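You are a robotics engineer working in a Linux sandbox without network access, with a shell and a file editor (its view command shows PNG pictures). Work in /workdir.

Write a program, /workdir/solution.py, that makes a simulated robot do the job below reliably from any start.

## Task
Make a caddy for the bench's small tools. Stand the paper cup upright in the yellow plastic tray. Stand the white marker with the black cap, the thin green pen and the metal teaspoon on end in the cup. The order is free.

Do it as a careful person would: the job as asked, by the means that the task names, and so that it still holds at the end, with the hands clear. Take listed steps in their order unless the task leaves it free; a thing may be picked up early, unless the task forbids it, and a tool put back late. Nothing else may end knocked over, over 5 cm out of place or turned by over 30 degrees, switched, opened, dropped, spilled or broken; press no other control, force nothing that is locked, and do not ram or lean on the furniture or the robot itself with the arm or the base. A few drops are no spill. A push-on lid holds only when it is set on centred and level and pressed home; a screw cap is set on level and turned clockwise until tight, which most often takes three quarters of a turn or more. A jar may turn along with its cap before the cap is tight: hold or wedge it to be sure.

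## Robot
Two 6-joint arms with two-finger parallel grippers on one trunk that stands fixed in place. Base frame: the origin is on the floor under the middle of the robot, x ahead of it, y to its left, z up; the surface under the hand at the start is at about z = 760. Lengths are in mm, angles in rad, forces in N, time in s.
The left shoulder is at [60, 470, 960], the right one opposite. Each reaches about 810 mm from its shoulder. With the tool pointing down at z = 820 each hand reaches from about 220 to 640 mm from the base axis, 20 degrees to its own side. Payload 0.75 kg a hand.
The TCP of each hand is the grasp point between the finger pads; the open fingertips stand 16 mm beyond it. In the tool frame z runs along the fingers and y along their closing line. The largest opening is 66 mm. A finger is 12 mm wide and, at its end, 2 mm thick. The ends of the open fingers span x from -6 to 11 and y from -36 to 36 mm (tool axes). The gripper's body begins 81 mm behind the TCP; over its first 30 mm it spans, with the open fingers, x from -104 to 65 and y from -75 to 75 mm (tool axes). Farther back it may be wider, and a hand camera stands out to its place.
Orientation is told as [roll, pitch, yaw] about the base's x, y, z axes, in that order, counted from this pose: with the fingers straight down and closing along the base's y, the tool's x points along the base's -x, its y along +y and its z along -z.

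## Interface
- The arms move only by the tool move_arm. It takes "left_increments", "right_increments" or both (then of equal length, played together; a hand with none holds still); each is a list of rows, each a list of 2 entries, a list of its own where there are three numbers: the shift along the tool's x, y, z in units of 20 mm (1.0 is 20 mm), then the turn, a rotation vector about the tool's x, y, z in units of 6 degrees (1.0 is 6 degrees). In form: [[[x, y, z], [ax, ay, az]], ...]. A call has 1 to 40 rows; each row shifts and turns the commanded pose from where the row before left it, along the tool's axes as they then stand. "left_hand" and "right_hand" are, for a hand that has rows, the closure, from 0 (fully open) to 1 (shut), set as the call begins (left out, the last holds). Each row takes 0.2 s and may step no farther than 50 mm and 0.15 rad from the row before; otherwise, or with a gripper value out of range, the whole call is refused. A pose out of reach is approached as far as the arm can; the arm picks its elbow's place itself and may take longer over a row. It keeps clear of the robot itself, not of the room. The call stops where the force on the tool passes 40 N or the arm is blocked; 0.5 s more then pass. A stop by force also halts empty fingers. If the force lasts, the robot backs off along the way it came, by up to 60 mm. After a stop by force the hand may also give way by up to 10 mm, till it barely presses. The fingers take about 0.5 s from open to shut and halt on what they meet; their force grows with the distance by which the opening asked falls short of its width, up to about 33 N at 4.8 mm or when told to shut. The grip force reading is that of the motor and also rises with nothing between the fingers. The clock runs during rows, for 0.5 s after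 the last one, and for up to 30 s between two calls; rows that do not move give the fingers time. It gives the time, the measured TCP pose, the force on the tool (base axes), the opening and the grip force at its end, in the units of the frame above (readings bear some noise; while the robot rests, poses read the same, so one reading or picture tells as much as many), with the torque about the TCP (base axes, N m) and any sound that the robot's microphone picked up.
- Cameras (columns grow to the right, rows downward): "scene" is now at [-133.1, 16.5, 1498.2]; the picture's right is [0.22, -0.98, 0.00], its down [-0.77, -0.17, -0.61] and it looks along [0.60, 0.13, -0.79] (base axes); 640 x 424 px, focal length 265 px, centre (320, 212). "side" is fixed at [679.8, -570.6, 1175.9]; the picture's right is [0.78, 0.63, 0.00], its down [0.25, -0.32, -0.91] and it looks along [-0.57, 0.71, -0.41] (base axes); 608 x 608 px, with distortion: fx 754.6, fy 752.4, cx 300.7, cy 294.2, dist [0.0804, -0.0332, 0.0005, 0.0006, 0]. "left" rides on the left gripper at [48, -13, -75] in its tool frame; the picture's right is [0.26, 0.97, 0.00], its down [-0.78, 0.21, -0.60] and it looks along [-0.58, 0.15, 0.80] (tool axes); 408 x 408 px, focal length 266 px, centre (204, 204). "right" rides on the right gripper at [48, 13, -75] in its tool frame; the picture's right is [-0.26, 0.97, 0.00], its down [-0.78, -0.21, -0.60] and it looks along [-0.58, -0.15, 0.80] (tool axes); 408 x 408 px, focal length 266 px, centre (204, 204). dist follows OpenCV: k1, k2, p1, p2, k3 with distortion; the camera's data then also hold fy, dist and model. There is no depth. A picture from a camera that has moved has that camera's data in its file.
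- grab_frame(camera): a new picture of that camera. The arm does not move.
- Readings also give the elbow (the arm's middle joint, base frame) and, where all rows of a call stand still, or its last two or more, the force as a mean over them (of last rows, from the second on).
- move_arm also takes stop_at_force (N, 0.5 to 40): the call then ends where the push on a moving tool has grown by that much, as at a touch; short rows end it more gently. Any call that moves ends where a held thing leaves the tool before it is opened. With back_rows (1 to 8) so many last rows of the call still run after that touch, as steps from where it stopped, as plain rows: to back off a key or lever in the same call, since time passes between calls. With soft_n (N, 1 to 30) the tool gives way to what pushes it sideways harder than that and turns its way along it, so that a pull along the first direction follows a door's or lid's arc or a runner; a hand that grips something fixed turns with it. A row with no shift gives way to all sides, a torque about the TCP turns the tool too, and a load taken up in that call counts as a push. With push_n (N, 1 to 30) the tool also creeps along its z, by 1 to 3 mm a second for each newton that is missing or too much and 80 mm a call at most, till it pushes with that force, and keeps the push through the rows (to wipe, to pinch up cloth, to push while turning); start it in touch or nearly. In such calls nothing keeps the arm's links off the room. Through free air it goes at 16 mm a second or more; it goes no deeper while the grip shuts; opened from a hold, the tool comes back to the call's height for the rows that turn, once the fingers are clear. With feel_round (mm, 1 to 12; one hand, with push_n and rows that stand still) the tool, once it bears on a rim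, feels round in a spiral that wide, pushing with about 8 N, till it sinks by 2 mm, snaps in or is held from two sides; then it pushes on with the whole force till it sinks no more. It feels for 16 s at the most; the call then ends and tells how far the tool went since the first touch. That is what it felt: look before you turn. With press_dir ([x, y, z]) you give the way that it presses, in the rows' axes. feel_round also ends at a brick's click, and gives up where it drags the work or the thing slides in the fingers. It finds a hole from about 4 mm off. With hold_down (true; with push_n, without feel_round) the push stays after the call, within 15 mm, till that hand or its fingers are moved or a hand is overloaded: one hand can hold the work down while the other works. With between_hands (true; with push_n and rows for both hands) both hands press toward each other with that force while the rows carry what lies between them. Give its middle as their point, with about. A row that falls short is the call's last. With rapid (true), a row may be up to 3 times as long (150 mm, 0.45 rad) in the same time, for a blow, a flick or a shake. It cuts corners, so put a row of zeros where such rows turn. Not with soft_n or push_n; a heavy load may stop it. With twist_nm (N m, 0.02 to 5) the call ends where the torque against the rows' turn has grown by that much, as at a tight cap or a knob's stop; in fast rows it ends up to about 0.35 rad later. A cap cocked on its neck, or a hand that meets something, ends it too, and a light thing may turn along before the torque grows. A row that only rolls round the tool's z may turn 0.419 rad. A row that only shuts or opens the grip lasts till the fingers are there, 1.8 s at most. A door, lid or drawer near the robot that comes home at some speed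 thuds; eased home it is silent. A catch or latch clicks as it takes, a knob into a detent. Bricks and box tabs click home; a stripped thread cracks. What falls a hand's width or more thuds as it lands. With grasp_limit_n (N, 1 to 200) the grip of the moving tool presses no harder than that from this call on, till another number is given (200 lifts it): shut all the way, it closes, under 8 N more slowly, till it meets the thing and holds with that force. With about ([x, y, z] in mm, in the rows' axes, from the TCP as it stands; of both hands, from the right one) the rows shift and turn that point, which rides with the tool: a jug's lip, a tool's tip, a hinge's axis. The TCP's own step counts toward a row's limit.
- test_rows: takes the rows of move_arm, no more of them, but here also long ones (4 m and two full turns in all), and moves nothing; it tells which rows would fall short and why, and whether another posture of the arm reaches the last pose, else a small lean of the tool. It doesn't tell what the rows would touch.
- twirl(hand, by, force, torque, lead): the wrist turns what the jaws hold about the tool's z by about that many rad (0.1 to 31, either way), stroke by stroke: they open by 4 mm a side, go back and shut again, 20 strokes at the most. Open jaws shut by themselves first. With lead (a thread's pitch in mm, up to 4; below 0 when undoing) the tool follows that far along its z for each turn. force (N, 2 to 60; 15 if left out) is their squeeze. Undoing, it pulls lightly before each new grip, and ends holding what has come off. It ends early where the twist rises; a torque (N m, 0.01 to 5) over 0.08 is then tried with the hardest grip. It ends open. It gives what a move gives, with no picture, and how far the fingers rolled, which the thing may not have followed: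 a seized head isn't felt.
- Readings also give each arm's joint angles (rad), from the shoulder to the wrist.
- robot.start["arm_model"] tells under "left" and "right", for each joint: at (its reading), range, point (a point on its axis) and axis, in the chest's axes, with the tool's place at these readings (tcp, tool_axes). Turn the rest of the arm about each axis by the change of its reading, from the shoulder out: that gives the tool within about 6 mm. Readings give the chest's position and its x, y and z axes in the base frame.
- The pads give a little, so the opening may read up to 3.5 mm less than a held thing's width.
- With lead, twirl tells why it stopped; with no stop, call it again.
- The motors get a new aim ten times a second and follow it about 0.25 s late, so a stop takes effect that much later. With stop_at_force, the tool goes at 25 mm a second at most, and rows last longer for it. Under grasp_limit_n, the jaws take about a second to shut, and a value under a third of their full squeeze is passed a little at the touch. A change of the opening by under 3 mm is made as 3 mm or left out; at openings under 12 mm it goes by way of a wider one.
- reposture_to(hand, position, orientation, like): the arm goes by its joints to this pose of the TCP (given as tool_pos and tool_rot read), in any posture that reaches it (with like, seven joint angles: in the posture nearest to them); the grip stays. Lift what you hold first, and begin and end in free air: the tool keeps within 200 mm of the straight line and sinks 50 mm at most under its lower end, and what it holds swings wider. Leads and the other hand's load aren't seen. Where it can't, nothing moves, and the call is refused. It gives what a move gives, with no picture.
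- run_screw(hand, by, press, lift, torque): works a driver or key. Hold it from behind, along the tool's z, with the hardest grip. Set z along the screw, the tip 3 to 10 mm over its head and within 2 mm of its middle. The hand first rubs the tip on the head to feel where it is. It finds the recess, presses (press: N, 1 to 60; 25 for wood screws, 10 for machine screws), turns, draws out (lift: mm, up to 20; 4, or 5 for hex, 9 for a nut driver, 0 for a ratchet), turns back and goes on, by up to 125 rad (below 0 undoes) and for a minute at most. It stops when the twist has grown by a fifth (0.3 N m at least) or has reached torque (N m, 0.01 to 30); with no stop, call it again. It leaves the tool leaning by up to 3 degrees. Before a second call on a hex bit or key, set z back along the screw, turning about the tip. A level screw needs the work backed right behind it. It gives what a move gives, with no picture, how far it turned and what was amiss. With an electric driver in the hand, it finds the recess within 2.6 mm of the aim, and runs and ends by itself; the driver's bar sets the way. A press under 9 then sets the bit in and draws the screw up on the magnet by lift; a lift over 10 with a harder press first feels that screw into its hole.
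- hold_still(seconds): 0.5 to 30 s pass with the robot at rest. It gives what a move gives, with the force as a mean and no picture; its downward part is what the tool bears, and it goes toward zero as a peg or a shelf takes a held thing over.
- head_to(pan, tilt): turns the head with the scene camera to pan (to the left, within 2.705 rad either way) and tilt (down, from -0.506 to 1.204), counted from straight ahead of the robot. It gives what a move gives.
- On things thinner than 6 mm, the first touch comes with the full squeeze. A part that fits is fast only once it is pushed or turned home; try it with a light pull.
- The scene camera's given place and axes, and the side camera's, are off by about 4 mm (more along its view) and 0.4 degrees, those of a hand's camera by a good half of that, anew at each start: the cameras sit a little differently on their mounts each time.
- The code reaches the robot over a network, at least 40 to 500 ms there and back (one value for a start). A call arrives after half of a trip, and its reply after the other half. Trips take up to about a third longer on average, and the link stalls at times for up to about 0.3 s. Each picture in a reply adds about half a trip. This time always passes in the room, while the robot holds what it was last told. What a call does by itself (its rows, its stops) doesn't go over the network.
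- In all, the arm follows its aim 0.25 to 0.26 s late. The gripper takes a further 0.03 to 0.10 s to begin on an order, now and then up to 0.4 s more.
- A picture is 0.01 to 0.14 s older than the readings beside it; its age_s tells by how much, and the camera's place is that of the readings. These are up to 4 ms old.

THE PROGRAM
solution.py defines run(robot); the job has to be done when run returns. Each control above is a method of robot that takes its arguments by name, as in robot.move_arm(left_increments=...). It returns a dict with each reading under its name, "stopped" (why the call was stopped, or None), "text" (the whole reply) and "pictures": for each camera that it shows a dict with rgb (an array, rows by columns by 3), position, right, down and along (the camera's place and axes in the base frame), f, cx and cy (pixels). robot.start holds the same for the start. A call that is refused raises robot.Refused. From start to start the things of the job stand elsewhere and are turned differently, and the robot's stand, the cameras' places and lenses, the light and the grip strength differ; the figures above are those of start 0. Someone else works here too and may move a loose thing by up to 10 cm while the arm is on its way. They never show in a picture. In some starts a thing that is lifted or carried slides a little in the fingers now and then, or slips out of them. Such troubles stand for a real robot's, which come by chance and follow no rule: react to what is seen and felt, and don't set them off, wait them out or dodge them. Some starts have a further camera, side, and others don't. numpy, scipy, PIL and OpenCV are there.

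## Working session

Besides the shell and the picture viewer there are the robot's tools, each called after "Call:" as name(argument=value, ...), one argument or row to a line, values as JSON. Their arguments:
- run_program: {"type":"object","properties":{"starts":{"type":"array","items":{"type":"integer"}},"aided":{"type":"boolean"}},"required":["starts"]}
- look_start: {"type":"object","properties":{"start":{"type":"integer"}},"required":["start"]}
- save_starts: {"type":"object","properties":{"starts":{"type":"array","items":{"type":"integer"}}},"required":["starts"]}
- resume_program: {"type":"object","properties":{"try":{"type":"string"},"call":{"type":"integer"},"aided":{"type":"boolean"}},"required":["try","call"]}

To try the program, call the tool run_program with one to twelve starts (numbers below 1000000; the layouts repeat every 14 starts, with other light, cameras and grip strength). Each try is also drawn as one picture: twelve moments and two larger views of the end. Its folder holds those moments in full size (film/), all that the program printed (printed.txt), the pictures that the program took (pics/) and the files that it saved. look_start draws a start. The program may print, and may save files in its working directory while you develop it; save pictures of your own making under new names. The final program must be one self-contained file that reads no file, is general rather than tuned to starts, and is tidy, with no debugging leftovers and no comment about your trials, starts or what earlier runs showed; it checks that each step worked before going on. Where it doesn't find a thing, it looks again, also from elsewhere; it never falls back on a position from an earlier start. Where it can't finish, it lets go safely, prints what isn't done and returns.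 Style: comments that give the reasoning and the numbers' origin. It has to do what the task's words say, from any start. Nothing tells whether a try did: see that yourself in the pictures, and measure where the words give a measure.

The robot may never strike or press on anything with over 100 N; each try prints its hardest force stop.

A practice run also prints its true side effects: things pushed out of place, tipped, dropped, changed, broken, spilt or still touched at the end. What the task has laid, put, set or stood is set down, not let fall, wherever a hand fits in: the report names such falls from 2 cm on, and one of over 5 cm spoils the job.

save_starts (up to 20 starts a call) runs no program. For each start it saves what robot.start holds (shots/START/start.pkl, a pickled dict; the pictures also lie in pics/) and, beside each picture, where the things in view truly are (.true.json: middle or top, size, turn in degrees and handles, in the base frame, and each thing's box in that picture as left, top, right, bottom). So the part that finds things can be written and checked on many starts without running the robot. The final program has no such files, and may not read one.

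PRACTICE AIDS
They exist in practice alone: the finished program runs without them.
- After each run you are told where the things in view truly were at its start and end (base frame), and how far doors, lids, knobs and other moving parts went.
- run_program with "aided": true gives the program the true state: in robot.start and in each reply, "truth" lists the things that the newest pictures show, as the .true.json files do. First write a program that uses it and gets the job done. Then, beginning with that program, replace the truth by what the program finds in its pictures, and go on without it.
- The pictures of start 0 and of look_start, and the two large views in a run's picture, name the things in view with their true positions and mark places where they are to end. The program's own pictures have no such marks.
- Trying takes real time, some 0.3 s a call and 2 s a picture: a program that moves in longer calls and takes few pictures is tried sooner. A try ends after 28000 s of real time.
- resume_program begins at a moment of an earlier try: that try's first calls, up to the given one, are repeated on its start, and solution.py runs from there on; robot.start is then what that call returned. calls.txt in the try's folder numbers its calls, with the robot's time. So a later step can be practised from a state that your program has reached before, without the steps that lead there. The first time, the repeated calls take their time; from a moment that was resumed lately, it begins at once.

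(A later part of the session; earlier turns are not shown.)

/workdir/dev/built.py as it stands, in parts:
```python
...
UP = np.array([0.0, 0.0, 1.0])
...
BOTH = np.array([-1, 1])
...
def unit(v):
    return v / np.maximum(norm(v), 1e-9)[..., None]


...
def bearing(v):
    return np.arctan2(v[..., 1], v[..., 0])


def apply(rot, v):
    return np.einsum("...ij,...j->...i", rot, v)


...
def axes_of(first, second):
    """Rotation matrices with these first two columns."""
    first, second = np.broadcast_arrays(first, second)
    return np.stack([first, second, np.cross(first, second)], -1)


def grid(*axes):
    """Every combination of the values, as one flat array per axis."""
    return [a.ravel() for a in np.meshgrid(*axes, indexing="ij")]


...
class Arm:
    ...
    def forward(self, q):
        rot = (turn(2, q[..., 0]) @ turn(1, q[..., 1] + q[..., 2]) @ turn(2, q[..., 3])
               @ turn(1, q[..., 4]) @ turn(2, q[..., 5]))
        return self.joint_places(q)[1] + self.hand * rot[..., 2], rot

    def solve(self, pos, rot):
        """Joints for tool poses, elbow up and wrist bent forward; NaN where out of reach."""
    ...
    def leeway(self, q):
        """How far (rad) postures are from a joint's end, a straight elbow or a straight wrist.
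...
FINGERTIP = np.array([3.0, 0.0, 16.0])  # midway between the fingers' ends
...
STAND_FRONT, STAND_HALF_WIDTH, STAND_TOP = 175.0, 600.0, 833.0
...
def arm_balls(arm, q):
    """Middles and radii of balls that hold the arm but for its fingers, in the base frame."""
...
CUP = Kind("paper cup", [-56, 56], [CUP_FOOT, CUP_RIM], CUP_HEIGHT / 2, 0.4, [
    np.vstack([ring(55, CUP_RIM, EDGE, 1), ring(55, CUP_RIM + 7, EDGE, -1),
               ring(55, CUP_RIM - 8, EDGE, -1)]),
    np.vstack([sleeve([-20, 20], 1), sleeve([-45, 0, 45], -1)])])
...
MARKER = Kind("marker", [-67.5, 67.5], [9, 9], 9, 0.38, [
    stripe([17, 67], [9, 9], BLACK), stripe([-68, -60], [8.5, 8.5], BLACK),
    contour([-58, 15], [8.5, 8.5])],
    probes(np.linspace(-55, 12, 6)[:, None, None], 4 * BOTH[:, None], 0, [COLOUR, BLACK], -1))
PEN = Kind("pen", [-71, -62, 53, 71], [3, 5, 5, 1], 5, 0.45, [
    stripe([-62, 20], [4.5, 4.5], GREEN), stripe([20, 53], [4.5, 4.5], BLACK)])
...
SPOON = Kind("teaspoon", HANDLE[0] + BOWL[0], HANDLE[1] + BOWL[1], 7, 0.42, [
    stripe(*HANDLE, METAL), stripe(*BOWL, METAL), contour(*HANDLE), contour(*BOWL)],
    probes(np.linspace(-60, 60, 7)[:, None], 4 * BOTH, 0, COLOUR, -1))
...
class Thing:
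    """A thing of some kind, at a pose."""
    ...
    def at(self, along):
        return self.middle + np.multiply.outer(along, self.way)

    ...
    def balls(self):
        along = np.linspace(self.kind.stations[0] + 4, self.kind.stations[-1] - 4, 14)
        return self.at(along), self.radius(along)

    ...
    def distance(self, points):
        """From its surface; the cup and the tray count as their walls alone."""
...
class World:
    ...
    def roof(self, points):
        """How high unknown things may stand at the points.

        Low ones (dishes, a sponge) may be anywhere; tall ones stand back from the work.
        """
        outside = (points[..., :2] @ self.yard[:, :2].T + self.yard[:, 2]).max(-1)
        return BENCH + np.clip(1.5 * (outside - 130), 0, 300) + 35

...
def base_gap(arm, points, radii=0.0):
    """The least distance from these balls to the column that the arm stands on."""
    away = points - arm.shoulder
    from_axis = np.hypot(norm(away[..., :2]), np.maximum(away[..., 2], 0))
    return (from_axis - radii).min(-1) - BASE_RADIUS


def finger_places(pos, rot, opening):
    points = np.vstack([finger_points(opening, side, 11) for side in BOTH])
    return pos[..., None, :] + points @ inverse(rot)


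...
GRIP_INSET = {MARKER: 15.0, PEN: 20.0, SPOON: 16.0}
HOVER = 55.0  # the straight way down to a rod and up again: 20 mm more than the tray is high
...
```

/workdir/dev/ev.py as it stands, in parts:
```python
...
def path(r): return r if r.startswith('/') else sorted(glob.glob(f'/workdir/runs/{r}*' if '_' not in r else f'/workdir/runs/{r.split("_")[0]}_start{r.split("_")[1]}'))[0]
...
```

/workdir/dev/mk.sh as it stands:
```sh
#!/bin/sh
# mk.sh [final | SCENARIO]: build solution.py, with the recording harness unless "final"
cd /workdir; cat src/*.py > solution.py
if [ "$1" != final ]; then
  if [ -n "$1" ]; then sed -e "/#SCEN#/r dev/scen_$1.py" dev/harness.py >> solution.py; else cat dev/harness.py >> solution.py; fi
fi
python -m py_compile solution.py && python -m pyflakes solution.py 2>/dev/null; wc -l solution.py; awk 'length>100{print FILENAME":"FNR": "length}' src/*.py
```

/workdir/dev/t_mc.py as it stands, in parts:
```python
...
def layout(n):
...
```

```bash
cd /workdir; cat src/30_view.py src/55_calib.py; cat dev/viz.py | head -60; cat dev/harness.py
```

```text
# ---------------------------------------------------------------------------- the robot's shape

# A finger's cross-sections in tool axes, fitted to its outline in the hand cameras: z, least
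# and most x, and how far its inner and outer face lie beyond half the opening.
FINGER = np.array([[16, -2, 8, 0, 3], [-50, -25, 22, 6, 30], [-72, -22, 20, 6, 30]], float)
FINGERTIP = np.array([3.0, 0.0, 16.0])  # midway between the fingers' ends
# The robot's own table: its front edge, half width and top (the shoulders are 127 mm higher).
STAND_FRONT, STAND_HALF_WIDTH, STAND_TOP = 175.0, 600.0, 833.0
BASE_RADIUS = 95.0  # the robot lets no part of a hand come within 85 mm of its arm's first axis


def finger_points(opening, side, step):
    """Points about step mm apart along a finger's four long edges, in tool axes."""
    z = np.linspace(FINGER[0, 0], FINGER[-1, 0], int(88 / step) + 1)
    least, most, inner, outer = (np.interp(-z, -FINGER[:, 0], edge) for edge in FINGER.T[1:])
    return np.vstack([np.c_[x, side * (opening / 2 + y), z]
                      for x in (least, most) for y in (inner, outer)])


def body_balls(arm):
    """Balls (x, y, z, radius) in tool axes that hold the gripper behind its fingers."""
    rail = [(x, y, -86, 17) for x in (-9, 11) for y in np.linspace(-62, 62, 7)]
    housing = [(-82, 0, -113, 30), (-48, 0, -118, 20), (-10, 0, -118, 36)]
    wrist = [(0, 0, z, 36) for z in (-150, -175, -200)]
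    camera = [(x, arm.mount[0][1], -81, r) for x, r in ((34, 8), (55, 13))]
    return np.array(rail + housing + wrist + camera, float)


def arm_balls(arm, q):
    """Middles and radii of balls that hold the arm but for its fingers, in the base frame."""
    pos, rot = arm.forward(q)
    elbow, wrist = (p[..., None, :] for p in arm.joint_places(q))
    body = body_balls(arm)
    share = np.linspace(0, 1, 8)[:, None]
    middles = [pos[..., None, :] + body[:, :3] @ inverse(rot), elbow + share * (wrist - elbow),
               arm.shoulder + share * (elbow - arm.shoulder)]
    return np.concatenate(middles, -2), np.r_[body[:, 3], np.full(16, 42.0)]


# ---------------------------------------------------------------------------- pictures

YELLOW, GREEN, BROWN, BLACK, METAL, COLOUR, EDGE, GREY = range(8)


class View:
    """A picture, with its camera's pose, as maps of how yellow, green, ... each pixel is."""

    def __init__(self, picture, arms, owner=None):
        self.rgb = np.asarray(picture["rgb"], np.float32) + 1
        self.tones = cv2.GaussianBlur(np.log(self.rgb + 15), (0, 0), 0.6)
        self.focal = picture["f"]
        self.middle = np.array([picture["cx"], picture["cy"]]) - 0.5
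        self.place, self.axes = picture_pose(picture)
        self.owner = owner
        if owner:
            # The camera's given pose is the freshest reading of the arm's motors.
            rot = self.axes @ owner.given_mount[1].T
            self.motors = owner.solve(self.place - rot @ owner.given_mount[0], rot)
            self.update_pose()
        self.free = self.robot_mask(arms) == 0
        # The maps lie side by side, NaN where the robot is in the way and in a column between.
        maps = np.where(self.free, self.feature_maps(), np.nan)
        maps = np.pad(maps, ((0, 0), (0, 0), (1, 1)), constant_values=np.nan)
        self.maps = np.hstack(list(maps)).astype(np.float32)

    def update_pose(self):
        self.place, self.axes = self.owner.camera_pose(self.motors + self.owner.offsets)

    def project(self, points):
        """Pixels and depths of points."""
        local = (points - self.place) @ self.axes
        depth = local[..., 2]
        return local[..., :2] * self.focal / np.maximum(depth, 1)[..., None] + self.middle, depth

    def read(self, points, feature):
        """A feature (one for all, or one for each) at the points; NaN where they are unseen."""
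        pixels, depth = self.project(points)
        width = self.rgb.shape[1]
        column = np.where(depth > 20, np.clip(pixels[..., 0], -1, width), -1)
        flat = np.stack([column + 1 + feature * (width + 2), np.clip(pixels[..., 1], -2, 999)], -1)
        table = np.resize(flat.astype(np.float32), (depth.size // 1024 + 1, 1024, 2))
        values = cv2.remap(self.maps, table, None, cv2.INTER_LINEAR, borderValue=np.nan)
        return values.ravel()[:depth.size].reshape(depth.shape)

    def without(self, middles, radii):
        """The same view, less a thing that is made of these balls and what lies behind it."""
        around = heading(np.arange(12) * np.pi / 6)
        mask = self.outline((middles[:, None] + radii[:, None, None] * around).reshape(-1, 3))
        view = copy.copy(self)
        view.maps = np.where(np.tile(np.pad(mask, ((0, 0), (1, 1))), GREY + 1), np.nan, self.maps)
        return view

    def outline(self, points):
        """A mask of the convex hull of those of the points that are before the camera."""
        mask = np.zeros(self.rgb.shape[:2], np.uint8)
        pixels, depth = self.project(points)
        if (depth > 8).sum() > 2:
            cv2.fillConvexPoly(mask, cv2.convexHull(pixels[depth > 8].round().astype(np.int32)), 1)
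        return mask

    def robot_mask(self, arms):
        x, y, z = grid(np.linspace(-300, STAND_FRONT, 12),
                       np.linspace(-1, 1, 25) * STAND_HALF_WIDTH, [STAND_TOP - 50, STAND_TOP])
        mask = self.outline(np.c_[x, y, z])
        for arm in arms:
            own = arm is self.owner
            q = self.motors + arm.offsets if own else arm.joints
            pos, rot = arm.forward(q)
            for side in (-1, 1):
                mask |= self.outline(pos + finger_points(arm.opening, side, 3) @ rot.T)
            if not own:
                middles, radii = arm_balls(arm, q)
                for pixel, depth, radius in zip(*self.project(middles), radii):
                    if depth > radius:
                        cv2.circle(mask, tuple(int(v) for v in pixel),
                                   int(radius * self.focal / depth), 1, -1)
        if not self.owner:
            return cv2.dilate(mask, np.ones((3, 3)))
        # A hand camera sits up to 4 mm off its given place, which is 12 pixels at the fingers.
        # In that margin they are told from the bench by their blackness.
        grown = cv2.dilate(mask, cv2.getStructuringElement(cv2.MORPH_ELLIPSE, (25, 25)))
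        if self.owner.opening < FULL_OPENING - 6:  # then their sliders are in the picture, too
            grown[len(grown) * 2 // 5:] = 1
        if grown.mean() > 0.95:
            raise Trouble(f"the {self.owner.side} hand's camera sees nothing but the robot")
        value = cv2.GaussianBlur(self.rgb, (0, 0), 1).max(2)
        black = (value < 0.4 * np.percentile(value[grown == 0], 80)).astype(np.uint8)
        black = cv2.morphologyEx(black, cv2.MORPH_OPEN, np.ones((3, 3)))
        return cv2.dilate(black & grown | cv2.erode(mask, np.ones((5, 5))), np.ones((5, 5)))

    def feature_maps(self):
        """Colours are taken against the bench's white, which cancels the light and the cast.

        Each ramp runs between what the thing and what its look-alikes show in the pictures.
        """
        rgb = cv2.GaussianBlur(self.rgb, (0, 0), 0.7)
        least = rgb.min(2)
        rgb = rgb / np.median(rgb[self.free & (least >= np.percentile(least[self.free], 75))], 0)
        scale = rgb.max(2) + 0.08  # the addition keeps the grain of dark pixels colourless
        r, g, b = np.moveaxis(rgb, 2, 0) / scale
        plain = ramp(np.ptp(rgb, axis=2) / scale, 0.3, 0.15)
        grey = rgb.mean(2)
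        around = np.clip(np.where(self.free, grey, 0.85) * 150, 1, 255).astype(np.uint8)
        shade = grey / np.maximum(cv2.medianBlur(around, 91) / 150, 0.5)
        # Bare metal mirrors the room: it is much darker or brighter than what is round it.
        metal = cv2.morphologyEx(ramp(abs(np.log(shade)), 0.1, 0.4) * plain, cv2.MORPH_CLOSE,
                                 np.ones((3, 3)))
        slope = np.hypot(*np.gradient(grey)) / (grey + 0.2)
        return np.array([
            ramp(np.minimum(r, g) - b, 0.2, 0.4) * ramp(abs(r - g - 0.05), 0.28, 0.18),
            ramp(g - np.maximum(r, b), 0.04, 0.2),
            ramp(r - g, 0.06, 0.14) * ramp(abs(g - b - 0.2), 0.2, 0.1),
            ramp(shade, 0.65, 0.35) * plain,
            metal,
            1 - plain,
            np.tanh(np.maximum(slope - 1.5 * np.median(slope[self.free]), 0) / 0.03),
            grey])


def level_grid(middle, half, step, z):
    """A square grid of points on a level plane; rows run along x, columns along y."""
    offsets = np.arange(-half, half + step / 2, step)
    x, y = np.meshgrid(middle[0] + offsets, middle[1] + offsets, indexing="ij")
    return np.dstack([x, y, np.full_like(x, z)])


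def pooled(views, places, feature, unseen):
    """A feature's mean over the views at places(view), or unseen where none of them sees.

    Near views count most.
    """
    total = weight = 0
    for view in views:
        points = places(view)
        values = view.read(points, feature)
        share = np.isfinite(values) * (100 / norm(points - view.place)) ** 4
        total, weight = total + share * np.nan_to_num(values), weight + share
    return np.where(weight > 0, total / (weight + 1e-12), unseen)


# ---------------------------------------------------------------------------- calibration
# The hands lie some degrees from where they are read, as if each joint's zero were off. The
# arms' offsets, the cameras' seats and the things' places are fitted together, so that each
# thing appears in each picture where it should.

# How far off each may be. An arm: its joints (rad), its camera's place (mm) and turn (rad).
ARM_SPREAD = np.r_[np.radians([1, 0.7, 0.7, 3, 2, 3]), [2.5] * 3, [np.radians(0.25)] * 3]
HEAD_SPREAD = np.r_[[5.0] * 3, [np.radians(0.4)] * 3]
THING_SPREAD = np.array([30, 30, 0.2])


def sightings(views, things, search):
    """For each thing in each view: the view, the thing's number and its marks' pixels."""
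    found = []
    for view, (number, thing) in itertools.product(views, enumerate(things)):
        if np.isfinite(view.read(thing.marks(), GREY)).mean() < 0.7:
            continue
        if search and view.owner:
            seen = find_resting(thing.kind, [view], thing.middle, 50, 1)[0]
            if thing.kind is TRAY:
                seen.way = seen.way * np.sign(seen.way @ thing.way)
        else:
            seen = refit(thing, [view], 2.5)
        if seen.score > 0.7 * thing.kind.least and seen.way @ thing.way > 0.95:
            found.append((view, number, view.project(seen.marks())[0]))
    return found


def calibrate(arms, head, views, things):
    """Fit the arms, the head's view and the things; gives the arms for which that has worked."""
    spread = np.r_[np.tile(ARM_SPREAD, 2), HEAD_SPREAD, np.tile(THING_SPREAD, len(things))]
    given_head = head.place, head.axes
    given_things = [(thing.middle, thing.way) for thing in things]

    def misses(x):
        """Adopt these values, in units of their spread; gives each sighting's miss in pixels."""
        *of_arms, of_head, of_things = np.split(x * spread, [12, 24, 30])
        for arm, part in zip(arms, of_arms):
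            place, axes = arm.given_mount
            arm.offsets, arm.mount = part[:6], (place + part[6:9], spin(part[9:]) @ axes)
        head.place, head.axes = given_head[0] + of_head[:3], spin(of_head[3:]) @ given_head[1]
        for view in views:
            view.update_pose()
        for thing, (middle, way), part in zip(things, given_things, of_things.reshape(-1, 3)):
            thing.middle, thing.way = middle + part * [1, 1, 0], turn(2, part[2]) @ way
        marks = [thing.marks() for thing in things]
        return np.array([(view.project(marks[number])[0] - pixels).ravel()
                         for view, number, pixels in seen])

    x = np.zeros(len(spread))
    # Each round measures anew from the better poses. In its Gauss-Newton steps, wrong
    # sightings lose their say as the tolerance (pixels) narrows.
    for search, tolerances in ((True, [20, 10, 5, 3]), (True, [5, 3, 2]), (False, [2, 1.5, 1]),
                               (False, [1, 1])):
        seen = sightings([head] + views, things, search)
        for tolerance in tolerances if seen else []:
            miss = misses(x)
            slope = np.array([(misses(x + 1e-3 * e) - miss).ravel() for e in np.eye(len(x))]) / 1e-3
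            weight = np.repeat(0.5 / (tolerance ** 2 + (miss ** 2).mean(1)), miss.shape[1])
            x -= np.linalg.solve(slope * weight @ slope.T + np.eye(len(x)),
                                 slope * weight @ miss.ravel() + x)
        miss = misses(x)
    good = [view.owner for (view, _, _), row in zip(seen, miss) if abs(row).mean() < 1.2]
    # A sighting fixes three of an arm's twelve unknowns, so five that agree can be trusted.
    return [arm for arm in arms if good.count(arm) >= 5]
from load import *
def draw(im,v,th,scale=1,col=None):
    px,d=v.project(th.kind.probe_points(v,th.middle,th.way))
    for p,w,dd in zip(px,th.kind.weights.sum(1),d):
        if dd>20: cv2.circle(im,(int((p[0]+.5)*scale),int((p[1]+.5)*scale)),1,col or ((255,0,0) if w>0 else (0,80,255)),-1)
def crop(v,th,size=270,span=110):
    px,d=v.project(th.middle); s=size/2/(span*v.focal/d)
    M=np.array([[s,0,size/2-s*px[0]],[0,s,size/2-s*px[1]]])
    im=np.clip(cv2.warpAffine(v.rgb*np.where(v.free,1,0.6)[...,None].astype(np.float32),M,(size,size),flags=cv2.INTER_CUBIC)*1.3,0,255).astype(np.uint8)
    P,dd=v.project(th.kind.probe_points(v,th.middle,th.way))
    for p,w in zip(P*s+M[:,2],th.kind.weights.sum(1)):
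        if abs(p).max()<2000: cv2.circle(im,(int(p[0]+.5),int(p[1]+.5)),1,(255,0,0) if w>0 else (0,80,255),-1)
    return im
def bestview(V,th):
    return min(V,key=lambda v:norm(v.place-th.middle)+2000*np.isnan(v.read(th.kind.probe_points(v,th.middle,th.way),GREY)).mean())
def sheet(ims,n,path='/workdir/v/a.png'):
    ims=list(ims)
    while len(ims)%n: ims.append(ims[0]*0)
    cv2.imwrite(path,np.vstack([np.hstack(ims[i:i+n]) for i in range(0,len(ims),n)])[...,::-1])
def label(im,t): cv2.putText(im,t,(3,14),0,0.45,(0,0,0),3); cv2.putText(im,t,(3,14),0,0.45,(255,255,0),1); return im
NAME={TRAY:'tray for opened packs',CUP:'paper cup',MARKER:'marker pen',PEN:'pen',SPOON:'teaspoon'}


# ======================================================================== dev harness
import pickle, time, traceback
EV = []
def _things(t):
    t = t['things'] if isinstance(t, dict) else t or []
    return {x['name']: x for x in t if 'centre' in x and x['name'] in ('paper cup', 'marker pen', 'pen', 'teaspoon', 'tray for opened packs')}
class Rec:
    Refused = None
    def __init__(s, r): s.r, s.start, s.Refused, s.n = r, r.start, r.Refused, 0
    def __getattr__(s, name):
        def call(**k):
            out = getattr(s.r, name)(**k); s.n += 1
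            EV.append(dict(type=name, n=s.n, args={a: (len(b) if a.endswith('increments') else b) for a, b in k.items()},
                           r={a: b for a, b in out.items() if a not in ('pictures', 'truth', 'text')}, text=out.get('text') if out.get('stopped') or 'sound' in (out.get('text') or '') else None, rows=k.get('left_increments') or k.get('right_increments'),
                           truth=_things(out.get('truth')), pic=next(iter((out.get('pictures') or {}).values()), None)))
            return out
        return call
def _state(job):
    return dict(things={k.name: (t.middle.copy(), np.array(t.way), float(t.score)) for k, t in job.things.items()},
                cal={a.side: (a.offsets.copy(), a.mount) for a in job.arms}, done=[k.name for k in job.done], head=job.head_seat, load=job.load and (job.load.kind.name, job.load.middle.copy(), job.load.way.copy()))
def _wrap(name, f):
    def g(self, *a, **k):
        tag = name + ' ' + ' '.join(getattr(x, 'name', None) or getattr(x, 'side', '') for x in a if hasattr(x, 'name') or hasattr(x, 'side'))
        EV.append(dict(type='in', tag=tag, state=_state(self)))
        try: out = f(self, *a, **k)
        except Trouble as e:
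            EV.append(dict(type='trouble', tag=tag, msg=str(e), state=_state(self))); raise
        EV.append(dict(type='out', tag=tag, state=_state(self), ret=dict(out.__dict__, arm=out.arm.side) if isinstance(out, Plan) else (out.middle.copy(), out.way.copy(), out.score) if isinstance(out, Thing) else out if isinstance(out, (bool, np.bool_, float, int)) or name == 'get_bearings' else None))
        return out
    return g
NEG = False
if NEG:
    def inspect_again(self, kind):
        befores = self.cup_views[::-1]; views = []
        self.park()
        for before in befores:
            arm = before.owner; self.go(arm, before.motors + arm.offsets); arm.settle(self.clear, within=2.5); views.append(self.view(arm))
        self.judge_cup(views)
    Job.inspect_again = inspect_again
    _stand = Job.stand_rod
    def stand_rod(self, kind):
        self.inspect_again(kind); return _stand(self, kind)
    Job.stand_rod = stand_rod
#SCEN#
for _n, _f in list(vars(Job).items()):
    if callable(_f) and _n not in ('__init__', 'view', 'go', 'best_fit', 'look', 'look_from', 'park', 'dropped', 'lose', 'note', 'find', 'cup_in_tray'): setattr(Job, _n, _wrap(_n, _f))
_play = Arm.play
def _p(self, aims, **k):
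    EV.append(dict(type='play', side=self.side, start=self.aim.copy(), aims=np.array(aims)))
    return _play(self, aims, **k)
Arm.play = _p
_run = run
def run(robot):
    t0 = time.process_time()
    try: _run(Rec(robot))
    except Exception: print(traceback.format_exc()[-(60 if 'Trouble' in traceback.format_exc()[-200:] else 700):])
    finally:
        pickle.dump(dict(start=robot.start, ev=EV), open('log.pkl', 'wb')); print('cpu', round(time.process_time() - t0))
```

```bash
cd /workdir; cat src/50_things.py
```

```text
# ---------------------------------------------------------------------------- the things

DOUBT = 0.3  # what a feature counts where no view shows it
BENCH = 760.0  # the bench's height as the task gives it; touch and sight correct it


class Kind:
    """What a thing looks like, as parts that are each a list of probes.

    A probe is (along, across, front, feature, sign): a point by the thing's middle where the
    feature should be there (+1) or not (-1). All but the tray are round, and turn
    their front to the camera.
    """

    def __init__(self, name, stations, radii, height, least, parts, veto=np.zeros((0, 5))):
        self.name, self.stations, self.radii = name, stations, radii  # its radius along it
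        self.length = stations[-1] - stations[0]
        self.height = height  # of its middle over the bench, at rest
        self.least = least  # the score that tells it from its look-alikes
        table = np.vstack(parts + [veto])
        self.points, self.features, signs = table[:, :3], table[:, 3].astype(int), table[:, 4]
        member = np.repeat(np.eye(len(parts) + 1), [len(part) for part in parts + [veto]], 0)
        weights = sum(sign * alike / np.maximum(alike.sum(0), 1) for sign in (1, -1)
                      for alike in [member * (signs == sign)[:, None]])
        self.weights = weights[:, :-1] + weights[:, -1:]  # the veto counts against every part

    def probe_points(self, view, middles, ways):
        front = UP if self is TRAY else view.place - middles
        across = unit(np.cross(front, ways))
        axes = np.stack([ways, across, np.cross(ways, across)], -2)
        return middles[..., None, :] + self.points @ axes

    def weights_for(self, views):
        """The hands look down into the cup: they miss its sleeve, but see its rim large."""
        return self.weights[:, :1] if self is CUP and views[0].owner else self.weights

    def readings(self, views, middles, ways, unseen):
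        places = functools.partial(self.probe_points, middles=middles, ways=ways)
        return pooled(views, places, self.features, unseen)

    def score(self, views, middles, ways):
        """How well the whole thing fits at each pose: 0 for bare bench, 1 at the very best."""
        return fair_mean(self.readings(views, middles, ways, DOUBT) @ self.weights_for(views), -1)

    def part_score(self, views, middles, ways):
        """The same for a thing that is partly hidden: only what can be seen of it counts."""
        values = self.readings(views, middles, ways, np.nan)
        weights = self.weights_for(views).mean(1)
        seen = np.isfinite(values)
        shown = seen @ np.maximum(weights, 0)
        # Probes against count as much as those for, also where most of them are hidden.
        against = np.nan_to_num(values) @ np.minimum(weights, 0)
        against *= shown * np.minimum(weights, 0).sum() / (seen @ np.minimum(weights, 0) - 1e-6)
        return (np.nan_to_num(values) @ np.maximum(weights, 0) + against) / (0.7 * shown + 0.3)


def fair_mean(parts, axis):
    """A mean in which the worst part counts most, so that all parts have to be there."""
    return 0.6 * parts.mean(axis) + 0.4 * parts.min(axis)


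def probes(along, across, front, feature, sign):
    return np.stack(np.broadcast_arrays(along, across, front, feature, sign), -1).reshape(-1, 5)


def stripe(stations, half_widths, feature):
    """Probes 2 mm within and 2.5 mm without the outline of a part of a rod."""
    first, last = stations[0], stations[-1]
    along = np.linspace(first + 2, last - 2, int((last - first) / 9) + 2)[:, None]
    half = np.interp(along, stations, half_widths)
    return np.vstack([
        probes(along, (half - 2) * np.array([-1, 0, 1]), 0, feature, 1),
        probes(along, (half + 2.5) * BOTH, 0, feature, -1),
        probes(np.array([[first - 2.5], [last + 2.5]]), 2 * BOTH, 0, feature, -1)])


def contour(stations, half_widths):
    """Probes for an edge along the outline of a part of a rod, and for none 6 mm outside it."""
    along = np.linspace(stations[0], stations[-1], int(np.ptp(stations) / 7))[:, None]
    half = np.interp(along, stations, half_widths)
    return np.vstack([probes(along, half * BOTH, 0, EDGE, 1),
                      probes(along, (half + 6) * BOTH, 0, EDGE, -1)])


def ring(along, radius, feature, sign, degrees=np.arange(0, 360, 10)):
    angles = np.radians(degrees)
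    return probes(along, radius * np.sin(angles), radius * np.cos(angles), feature, sign)


def frame(beyond, front, feature, sign):
    """Probes along the tray's four sides, so far beyond its rim."""
    share, (length, width) = np.linspace(-0.85, 0.85, 6)[:, None], TRAY_HALF + beyond
    return np.vstack([probes(share * length, BOTH * width, front, feature, sign),
                      probes(BOTH * length, share * width, front, feature, sign)])


# All sizes are measured on the things. A rod's way points to its cap, point or bowl, the
# cup's to its mouth, the tray's along its length.
TRAY_HALF, TRAY_HEIGHT, TRAY_FLOOR = np.array([75.0, 55.0]), 35.0, 4.0
CUP_FOOT, CUP_RIM, CUP_HEIGHT, CUP_FLOOR = 29.0, 44.0, 112.0, 5.0
CUP_TAPER = (CUP_RIM - CUP_FOOT) / CUP_HEIGHT


def cup_radius(along):
    """The cup's radius at a distance from its middle toward its mouth."""
    return (CUP_FOOT + CUP_RIM) / 2 + CUP_TAPER * along


def sleeve(alongs, sign):
    return np.vstack([ring(along, cup_radius(along), BROWN, sign, np.arange(-45, 46, 15))
                      for along in alongs])


# The tray: yellow up to its outline, at its rim and its foot, and an edge along the rim.
TRAY = Kind("yellow tray", [-75, 75], [55, 55], TRAY_HEIGHT / 2, 0.35, [
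    np.vstack([frame(-2.5, 17, YELLOW, 1), frame(2.5, 17, YELLOW, -1),
               frame(-5.5, -16, YELLOW, 1), frame(-0.5, -16, YELLOW, -1)]),
    np.vstack([frame(-1, 17, EDGE, 1), frame(5, 17, EDGE, -1), frame(-8, 17, EDGE, -1)])])
# The cup: a thin round rim, and a brown sleeve with a dark band that no dish has.
CUP = Kind("paper cup", [-56, 56], [CUP_FOOT, CUP_RIM], CUP_HEIGHT / 2, 0.4, [
    np.vstack([ring(55, CUP_RIM, EDGE, 1), ring(55, CUP_RIM + 7, EDGE, -1),
               ring(55, CUP_RIM - 8, EDGE, -1)]),
    np.vstack([sleeve([-20, 20], 1), sleeve([-45, 0, 45], -1)])])
# The marker: a black cap and tail, and between them a body that is as white as the bench.
MARKER = Kind("marker", [-67.5, 67.5], [9, 9], 9, 0.38, [
    stripe([17, 67], [9, 9], BLACK), stripe([-68, -60], [8.5, 8.5], BLACK),
    contour([-58, 15], [8.5, 8.5])],
    probes(np.linspace(-55, 12, 6)[:, None, None], 4 * BOTH[:, None], 0, [COLOUR, BLACK], -1))
PEN = Kind("pen", [-71, -62, 53, 71], [3, 5, 5, 1], 5, 0.45, [
    stripe([-62, 20], [4.5, 4.5], GREEN), stripe([20, 53], [4.5, 4.5], BLACK)])
HANDLE, BOWL = ([-70, -55, 22], [4, 4.5, 3]), ([24, 32, 45, 60, 70], [4, 11.5, 14.5, 11, 3])
SPOON = Kind("teaspoon", HANDLE[0] + BOWL[0], HANDLE[1] + BOWL[1], 7, 0.42, [
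    stripe(*HANDLE, METAL), stripe(*BOWL, METAL), contour(*HANDLE), contour(*BOWL)],
    probes(np.linspace(-60, 60, 7)[:, None], 4 * BOTH, 0, COLOUR, -1))
PAINT = {MARKER: [((17, 67), BLACK)], PEN: [((-62, 20), GREEN), ((20, 53), BLACK)], SPOON: []}
RODS = (SPOON, MARKER, PEN)  # the widest goes first, while the cup has most room


class Thing:
    """A thing of some kind, at a pose."""

    def __init__(self, kind, middle, way, score=0.0):
        self.kind, self.middle, self.way, self.score = kind, middle, way, score

    def at(self, along):
        return self.middle + np.multiply.outer(along, self.way)

    def radius(self, along):
        return np.interp(along, self.kind.stations, self.kind.radii)

    def moved(self, pos, rot):
        return Thing(self.kind, pos + rot @ self.middle, rot @ self.way, self.score)

    def seen_from(self, pos, rot):
        """Its pose in the axes of a tool."""
        return self.moved(-rot.T @ pos, rot.T)

    def balls(self):
        along = np.linspace(self.kind.stations[0] + 4, self.kind.stations[-1] - 4, 14)
        return self.at(along), self.radius(along)

    def marks(self):
        """Four points on it that tell its place in a picture."""
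        if self.kind is CUP:
            return self.at(CUP_HEIGHT / 2) + CUP_RIM * heading(np.arange(4) * np.pi / 2)
        if self.kind is TRAY:
            corners = np.stack(grid(BOTH * TRAY_HALF[0], BOTH * TRAY_HALF[1], [0]), 1)
            return self.middle + 0.8 * corners @ turn(2, bearing(self.way)).T
        return self.at(np.array([-55, -20, 20, 55]))

    def along_and_off(self, points):
        along = (points - self.middle) @ self.way
        return along, norm(points - self.at(along))

    def distance(self, points):
        """From its surface; the cup and the tray count as their walls alone."""
        if self.kind is TRAY:
            local = (points - self.middle) @ turn(2, bearing(self.way))
            wall = abs((abs(local[..., :2]) - TRAY_HALF).max(-1) + 2)
            return np.hypot(wall, np.maximum(local[..., 2] - TRAY_HEIGHT / 2, 0)) - 2
        along, off = self.along_and_off(points)
        radius = self.radius(along)
        beyond = abs(along) - self.kind.length / 2
        if self.kind is CUP:
            return np.hypot(off - radius, np.maximum(beyond, 0)) - 1
        return np.hypot(off, np.maximum(beyond + radius, 0)) - radius

    def shows(self, points, eye):
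        """Which of the points in or over this cup can be seen from the eye."""
        along, eye_along = (points - self.middle) @ self.way, (eye - self.middle) @ self.way
        share = (CUP_HEIGHT / 2 - along) / np.maximum(eye_along - along, 1)
        crossing = points + share[..., None] * (eye - points)
        return (share < 0) | (self.along_and_off(crossing)[1] < CUP_RIM - 3)


def foot_of(load):
    """A held rod's far end, and the way to it."""
    way = load.way * np.sign(load.way @ (load.middle - FINGERTIP))
    return load.middle + way * load.kind.length / 2, way


# ---------------------------------------------------------------------------- finding things

JITTER = np.vstack([np.zeros(6), np.random.default_rng(0).normal(size=(119, 6))])


def climb(score, start, spread, rounds=9):
    """The best parameters near a start, by ever closer trials; score takes them in rows."""
    best = np.array(start, float)
    for k in range(rounds):
        trials = best + np.roll(JITTER, k, 1)[:, :len(best)] * np.array(spread) * 0.72 ** k
        values = score(trials)
        best = trials[values.argmax()]
    return best, values.max()


def scan(kind, views, middle, half, count):
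    """The likeliest places and bearings of a thing that rests on the bench in a square.

    Its probes are slid over the views as laid flat at the probes' height.
    """
    step, pad = 2.5, 40  # the padding, in cells, holds the longest thing's probes
    points, weights = kind.points, kind.weights
    angles = np.radians(np.arange(0, 180 if kind is TRAY else 360, 4))
    if kind is CUP:  # it stands on end, and only its rim is level
        points, weights, angles = np.roll(points, -1, 1), weights[:, :1], [0]
    plane = level_grid(middle, half + pad * step, step, BENCH + kind.height)

    @functools.cache
    def laid_flat(feature, height):
        return pooled(views, lambda view: plane + height * UP, feature, DOUBT).astype(np.float32)

    size = len(plane) - 2 * pad
    scores = []
    for angle in angles:
        shifts = np.round(points[:, :2] @ turn(2, angle)[:2, :2].T / step).astype(int) + pad
        parts = np.zeros((weights.shape[1], size, size), np.float32)
        for probe, part in np.argwhere(weights):
            i, j = shifts[probe]
            values = laid_flat(kind.features[probe], points[probe, 2])[i:i + size, j:j + size]
            cv2.scaleAdd(values, weights[probe, part], parts[part], parts[part])
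        scores.append(fair_mean(parts, 0))
    best, bearings = np.max(scores, 0), np.take(angles, np.argmax(scores, 0))
    peaks = np.argwhere(best == ndimage.maximum_filter(best, 11))
    peaks = peaks[np.argsort(-best[tuple(peaks.T)])[:count]]
    return [(*plane[i + pad, j + pad, :2], bearings[i, j]) for i, j in peaks]


def find_resting(kind, views, middle, half, count=4):
    """Candidates for a thing that rests on the bench in a square, best first."""
    def pose(x):
        middles = np.concatenate([x[..., :2], np.full_like(x[..., :1], BENCH + kind.height)], -1)
        return middles, middles * 0 + UP if kind is CUP else heading(x[..., 2])

    found = []
    for seed in scan(kind, views, middle, half, count):
        best, score = climb(lambda x: kind.score(views, *pose(x)), seed, [3, 3, 0.05])
        found.append(Thing(kind, *pose(best), score))
    return sorted(found, key=lambda thing: -thing.score)


def refit(thing, views, spread=4.0):
    """The thing where the views show it near its known place; they may show only a part."""
    def pose(x):
        return thing.middle + x * [1, 1, 0], apply(turn(2, x[..., 2]), thing.way)

    best, score = climb(lambda x: thing.kind.part_score(views, *pose(x)), np.zeros(3),
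                        [spread, spread, spread / 100])
    return Thing(thing.kind, *pose(best), score)


def find_propped(flat, views):
    """A thing that was taken to lie flat, fitted again with any height and slope.

    The first view fixes the plane in which it lies; the others tell where in that plane.
    """
    slide, rise, slope = grid(np.arange(-30, 31, 5), np.arange(0, 61, 5),
                              np.radians(np.arange(-40, 41, 5)))
    rays = views[0].place - flat.at(slide)
    seeds = np.c_[flat.at(slide) + rays * (rise / rays[:, 2])[:, None],
                  flat.way * np.cos(slope)[:, None] + unit(rays) * np.sin(slope)[:, None]]

    def score(x):
        lowest = x[:, 2] - abs(unit(x[:, 3:])[:, 2]) * flat.kind.length / 2
        return flat.kind.score(views, x[:, :3], unit(x[:, 3:])) - ramp(lowest, BENCH, BENCH - 30)

    best, value = climb(score, seeds[score(seeds).argmax()], [2, 2, 3, 0.03, 0.03, 0.05], 12)
    return Thing(flat.kind, best[:3], unit(best[3:]), value)


def change_map(view, before, point):
    """How much each pixel differs from an earlier view of that camera: 0 to 1.

    A hand comes back to within some mm only. The views are matched at the point's height, and
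    what is nearer or farther is allowed to have shifted by a pixel.
    """
    corners = level_grid(point, 50, 100, point[2]).reshape(-1, 3)
    warp = cv2.getPerspectiveTransform(*(np.float32(v.project(corners)[0]) for v in (before, view)))
    old, free = (cv2.warpPerspective(image, warp, view.free.shape[::-1])
                 for image in (before.tones, np.float32(before.free)))
    free = (ndimage.minimum_filter(free, 3) > 0.99) & view.free
    new = view.tones - np.median((view.tones - old)[free], 0)  # the exposure may have changed
    box = np.ones((3, 3) if view.owner else (1, 1))
    change = np.maximum(new - cv2.dilate(old, box), cv2.erode(old, box) - new).max(2)
    return np.where(free, np.tanh(np.maximum(change, 0) / 0.15), np.nan)


def standing_out(view, change, axes, half, aside=0.0):
    """How much more has changed at points on rods' axes than beside them; NaN where unseen."""
    across = unit(np.cross(axes[:, -1:] - axes[:, :1], view.place - axes))
    offsets = np.array([-0.4 * half, 0.4 * half, -half - 5, half + 5])[:, None] + aside
    pixels = np.moveaxis(view.project(axes + offsets[..., None] * across)[0], -1, 0)
    values = ndimage.map_coordinates(change, pixels[::-1], order=1, cval=np.nan)
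    # The rod's shadow may lie on one of its sides, so the quieter side counts most.
    return values[:2].mean(0) - 0.7 * np.fmin(*values[2:]) - 0.3 * np.fmax(*values[2:])


def find_held(load, pos, rot, view, befores):
    """A held rod's pose (tool axes), from where the head's view differs from earlier ones.

    Between flat fingers it can swing about their closing line. It cannot slide far, as it is
    held near its end.
    """
    change = np.fmin.reduce([change_map(view, before, pos) for before in befores])
    foot, way = foot_of(load)
    reach = (foot - FINGERTIP) @ way
    pivot = foot - reach * way
    along = np.linspace(25, reach - 3, 14)
    half = load.radius(load.along_and_off(pivot + along[:, None] * way)[0])

    def score(x):
        """x: the swing, and how far the head sees the hand beside where it is read."""
        ways = apply(turn(1, x[:, :1]), way)
        axes = pos + (pivot + along[:, None] * ways) @ rot.T
        seen = np.nan_to_num(standing_out(view, change, axes, half, x[:, 1:]), nan=0.1)
        # It takes clear evidence to say that a rod has swung far, and none swings into the hand.
        return (np.average(seen, 1, half) - 0.1 * ramp(abs(x[:, 0]), 0, 0.4)
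                - (ways[:, 0, 2] < -0.1) - (x[:, 1] / 20) ** 2)

    seeds = np.stack(grid(np.radians(np.arange(-75, 76, 1.5)), [-4, -2, 0, 2, 4]), 1)
    (swing, _), value = climb(score, seeds[score(seeds).argmax()], [0.02, 1.5])
    swung = load.moved(pivot - turn(1, swing) @ pivot, turn(1, swing))
    return Thing(load.kind, swung.middle, swung.way, value)


def find_in_cup(rod, cup, views, befores):
    """A rod that was let go over the cup, as it stands out in what is new in the views."""
    changes = [change_map(*pair, cup.at(30)) for pair in zip(views, befores)]
    kind, upward = rod.kind, np.copysign(1, rod.way[2])
    along = np.linspace(25, kind.length - 4, 18)
    station = (along - kind.length / 2) * upward
    half, paint = rod.radius(station), np.full(len(along), GREY)
    for (first, last), feature in PAINT[kind]:
        paint[(first < station) & (station < last)] = feature

    def pose(x):
        """From the x and y of its foot and of where it passes the rim."""
        level = np.pad(x.reshape(-1, 2, 2), ((0, 0), (0, 0), (0, 1)))
        feet = cup.at(CUP_FLOOR - CUP_HEIGHT / 2) + level[:, 0]
        return feet, unit(cup.at(CUP_HEIGHT / 2) + level[:, 1] - feet)

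    def score(x, outline=0.4):
        feet, ups = pose(x)
        axes = feet[:, None] + along[:, None] * ups[:, None]
        total = length = 0
        for view, change in zip(views, changes):
            across = np.cross(ups[:, None], unit(view.place - axes))
            # A rod that it has pushed is new too, but lacks its paint; its shadow lacks an outline.
            new = standing_out(view, change, axes, half)
            new = np.where(paint == GREY, new, new / 2 + view.read(axes, paint) - 0.5)
            edges = view.read(axes + np.multiply.outer(BOTH, unit(across) * half[:, None]), EDGE)
            seen = (1 - outline) * new + outline * (edges.min(0) + edges.mean(0) - 1)
            # Each view counts by the length that the rod has in it.
            share = np.isfinite(seen) * cup.shows(axes, view.place) * norm(across)
            total, length = total + (share * np.nan_to_num(seen)).sum(1), length + share.sum(1)
        in_wall = np.maximum(norm(x.reshape(-1, 2, 2)) + kind.radii[1] - [CUP_FOOT, CUP_RIM] - 2, 0)
        return total / (length + 3) - 0.03 * in_wall.sum(1)

    feet, tops = np.arange(-21, 22, 7.0), np.arange(-42, 43, 3.0)
    seeds = np.stack(grid(feet, feet, tops, tops), -1)
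    seeds = seeds[(norm(seeds[:, :2]) < 25) & (norm(seeds[:, 2:]) < 43)]
    best, _ = max((climb(score, seed, [4, 4, 1.5, 1.5]) for seed in
                   seeds[np.argsort(-score(seeds))[:40:4]]), key=lambda fit: fit[1])
    (foot,), (up,) = pose(best)
    # Outlines tell less about whether it is there than about where: the cup has its own.
    return Thing(kind, foot + up * kind.length / 2, up * upward, score(best[None], 0.2)[0])
```

```bash
cd /workdir/dev; cat load.py; cat > /tmp/g.py <<'EOF'
import sys; sys.path.insert(0,'/workdir/dev')
from t_mc import *
C=[(0,SPOON,288,-21),(0,SPOON,214,30),(0,MARKER,463,143),(2,MARKER,584,179),(4,MARKER,503,228),(5,MARKER,511,266),(9,PEN,271,416),(10,SPOON,773,295),(10,MARKER,570,718),(11,SPOON,212,-63),(12,SPOON,415,-162),(12,SPOON,349,-257),(13,SPOON,208,-67)]
for n,kind,x,y in C:
    A,world=layout(n); home=world.things[kind]
    rod=world.things[kind]=Thing(kind,np.array([x,y,home.middle[2]]),home.way)
    print(n,kind.name,(x,y),'home',home.middle[:2],'yaw',np.degrees(bearing(home.way)).round(),'cup',world.things[CUP].middle[:2],{k.name[:3]:int(t.distance(rod.balls()[0]).min()) for k,t in world.things.items() if k is not kind})
    for arm in A:
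        end, flip, tilt, spare = grid([-1] if rod.kind is SPOON else BOTH, BOTH, np.radians([0, 15, 30, 45]), [14])
        way = -end[:, None] * rod.way
        down = unit(way * way[:, 2:] - UP)
        z = down * np.cos(tilt)[:, None] + way * np.sin(tilt)[:, None]
        y_ = np.cross(down, way) * flip[:, None]
        rot = axes_of(np.cross(y_, z), y_)
        depth = (rod.kind.height - 5 * np.sin(tilt)) / np.cos(tilt)
        pos = (rod.at(end * (rod.kind.length / 2 - GRIP_INSET[rod.kind])) + z * depth[:, None] - apply(rot, FINGERTIP))
        opening = 2 * max(rod.kind.radii[:2]) + spare
        line = arm.solve(pos + np.linspace(0, HOVER, 4)[:, None, None] * UP, rot)
        lw=arm.leeway(line).min(0)
        out=[]
        for k in range(len(end)):
            if lw[k]<=0.03: continue
            q=line[:,k]; m,r=arm_balls(arm,q); f=finger_places(*arm.forward(q),opening[k])
            gs={kk.name[:3]:min((t.distance(m)-r).min(), t.distance(f).min() if kk is not kind else 99) for kk,t in world.things.items()}
            gs['stand']=min((np.maximum(m[...,0]-STAND_FRONT,m[...,2]-STAND_TOP)-r).min(),np.maximum(f[...,0]-STAND_FRONT,f[...,2]-STAND_TOP).min())
            gs['roof']=(m[...,2]-r-world.roof(m)).min(); gs['base']=min(base_gap(arm,f).min(),base_gap(arm,m[...,:-16,:],r[:-16]).min())
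            w=min(gs,key=gs.get); out.append(f'e{end[k]}f{flip[k]}t{np.degrees(tilt[k]):.0f}:{w}{gs[w]:.0f}')
        print('    ',arm.side,' '.join(out))
EOF
cd /workdir; sh dev/mk.sh; cd dev; OMP_NUM_THREADS=1 python /tmp/g.py
```

```text
import sys,pickle,glob,os,time,numpy as np,cv2
sys.path.insert(0,'/workdir')
def build(extra=(),out='/workdir/dev/built.py',upto='99'):
    s=''.join(open(f).read() for f in sorted(glob.glob('/workdir/src/*.py')) if os.path.basename(f)[:2]<=upto)+''.join(open(f).read() for f in extra)
    open(out,'w').write(s)
build(); 
from built import *
np.set_printoptions(precision=1,suppress=True,linewidth=200)
class Rb: pass
def survey(run):
    D=pickle.load(open(run+'/log.pkl','rb')); r=Rb(); r.start=D['start']; A={k:Arm(r,k) for k in('left','right')}
    T={}
    for t in [D['start']['truth']]+[e['truth'] for e in D['log']]:
        for th in (t['things'] if isinstance(t,dict) else t):
            if 'centre' in th or th['name']=='tester tray': T[th['name']]=th
    return D,A,T
def mkview(e,A):
    for a in A.values(): a.reading=e['r']
    return View(e['pic'],list(A.values()),A.get(e['side']))
SURV=sorted(glob.glob('/workdir/runs/00[67]_start*'),key=lambda s:int(s.split('start')[1]))
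1895 solution.py
0 teaspoon (288, -21) home [251. -58.] yaw -89.0 cup [380.  50.] {'yel': 17, 'pap': 62, 'mar': 96, 'pen': 167}
     left e-1f-1t0:pap-17 e-1f-1t15:pap-12 e-1f-1t30:pap-15 e-1f-1t45:roof-13 e-1f1t0:pap-15 e-1f1t15:pap-14 e-1f1t30:pap-18
     right e-1f-1t0:pap-17 e-1f1t0:pap-15
0 teaspoon (214, 30) home [251. -58.] yaw -89.0 cup [380.  50.] {'yel': 89, 'pap': 135, 'mar': 102, 'pen': 120}
     left e-1f-1t0:stand-4 e-1f-1t15:stand-4 e-1f-1t30:stand-4 e-1f1t0:stand-4 e-1f1t15:stand-4 e-1f1t30:stand-5
     right e-1f-1t0:stand-4 e-1f1t0:stand-4
0 marker (463, 143) home [370. 143.] yaw -4.0 cup [380.  50.] {'yel': 36, 'pap': 68, 'pen': 140, 'tea': 200}
     left e-1f-1t0:pap-16 e-1f-1t15:pap-14 e-1f-1t30:pap-15 e-1f-1t45:roof-13 e-1f1t0:pap-14 e-1f1t15:pap-15 e-1f1t30:pap-17 e-1f1t45:roof-30 e1f-1t0:roof-52 e1f1t0:roof-83
     right 
2 marker (584, 179) home [497. 215.] yaw -122.0 cup [515. -10.] {'yel': 64, 'pap': 109, 'pen': 182, 'tea': 368}
     left 
     right 
4 marker (503, 228) home [414. 191.] yaw -72.0 cup [360.  42.] {'yel': 86, 'pap': 174, 'pen': 87, 'tea': 390}
     left e-1f-1t0:roof-13 e-1f-1t15:roof-31 e-1f-1t30:roof-54 e-1f-1t45:roof-81 e-1f1t0:roof-15 e-1f1t15:roof-34 e-1f1t30:roof-58 e-1f1t45:roof-85 e1f-1t0:roof-5 e1f-1t15:roof-22 e1f1t0:roof-7 e1f1t15:roof-25
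     right 
5 marker (511, 266) home [451. 326.] yaw -2.0 cup [401. 179.] {'yel': 41, 'pap': 69, 'pen': 158, 'tea': 303}
     left e-1f-1t0:pap-7 e-1f-1t15:pap-13 e-1f-1t30:pap-11 e-1f1t0:pap-10 e-1f1t15:pap-13 e-1f1t30:pap-11 e1f-1t0:roof-9 e1f-1t15:roof-56 e1f1t0:roof-44
     right 
9 pen (271, 416) home [334. 479.] yaw 18.0 cup [394. 223.] {'yel': 94, 'pap': 191, 'mar': 18, 'tea': 337}
     left e1f-1t0:mar-0 e1f-1t15:mar-1 e1f-1t30:mar-1 e1f-1t45:roof-13 e1f1t0:mar-1 e1f1t15:mar-1 e1f1t30:mar-1 e1f1t45:roof-30
     right 
10 teaspoon (773, 295) home [675. 295.] yaw -42.0 cup [587. 587.] {'yel': 217, 'pap': 252, 'mar': 437, 'pen': 345}
     left e-1f-1t45:roof-13 e-1f1t45:roof-30
     right 
10 marker (570, 718) home [529. 759.] yaw -135.0 cup [587. 587.] {'yel': 49, 'pap': 75, 'pen': 55, 'tea': 344}
     left e1f-1t0:pap-13 e1f-1t15:pap-17 e1f-1t30:pap-18 e1f1t0:pap-15 e1f1t15:pap-17 e1f1t30:pap-17
     right 
11 teaspoon (212, -63) home [287. -32.] yaw -83.0 cup [375. 213.] {'yel': 132, 'pap': 240, 'mar': 386, 'pen': 460}
     left e-1f-1t0:stand-8 e-1f-1t15:stand-13 e-1f1t0:stand-9 e-1f1t15:stand-15
     right e-1f-1t0:stand-8 e-1f-1t15:stand-13 e-1f-1t30:stand-16 e-1f1t0:stand-9 e-1f1t15:stand-15 e-1f1t30:stand-17
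12 teaspoon (415, -162) home [ 325. -199.] yaw 152.0 cup [329.  45.] {'yel': 119, 'pap': 147, 'mar': 326, 'pen': 252}
     left 
     right e-1f-1t0:roof-24 e-1f-1t15:roof-71 e-1f-1t30:roof-116 e-1f-1t45:roof-157 e-1f1t0:roof-62 e-1f1t15:roof-129 e-1f1t30:roof-192 e-1f1t45:roof-247
12 teaspoon (349, -257) home [ 325. -199.] yaw 152.0 cup [329.  45.] {'yel': 217, 'pap': 243, 'mar': 437, 'pen': 349}
     left 
     right e-1f-1t0:roof-1 e-1f-1t15:roof-48 e-1f-1t30:roof-93 e-1f-1t45:roof-134 e-1f1t0:roof-28 e-1f1t15:roof-94 e-1f1t30:roof-158 e-1f1t45:roof-212
13 teaspoon (208, -67) home [304. -67.] yaw 81.0 cup [430.   0.] {'yel': 136, 'pap': 181, 'mar': 297, 'pen': 202}
     left 
     right e-1f-1t0:stand-15 e-1f-1t15:stand-16 e-1f1t0:stand-16 e-1f1t15:stand-18
```

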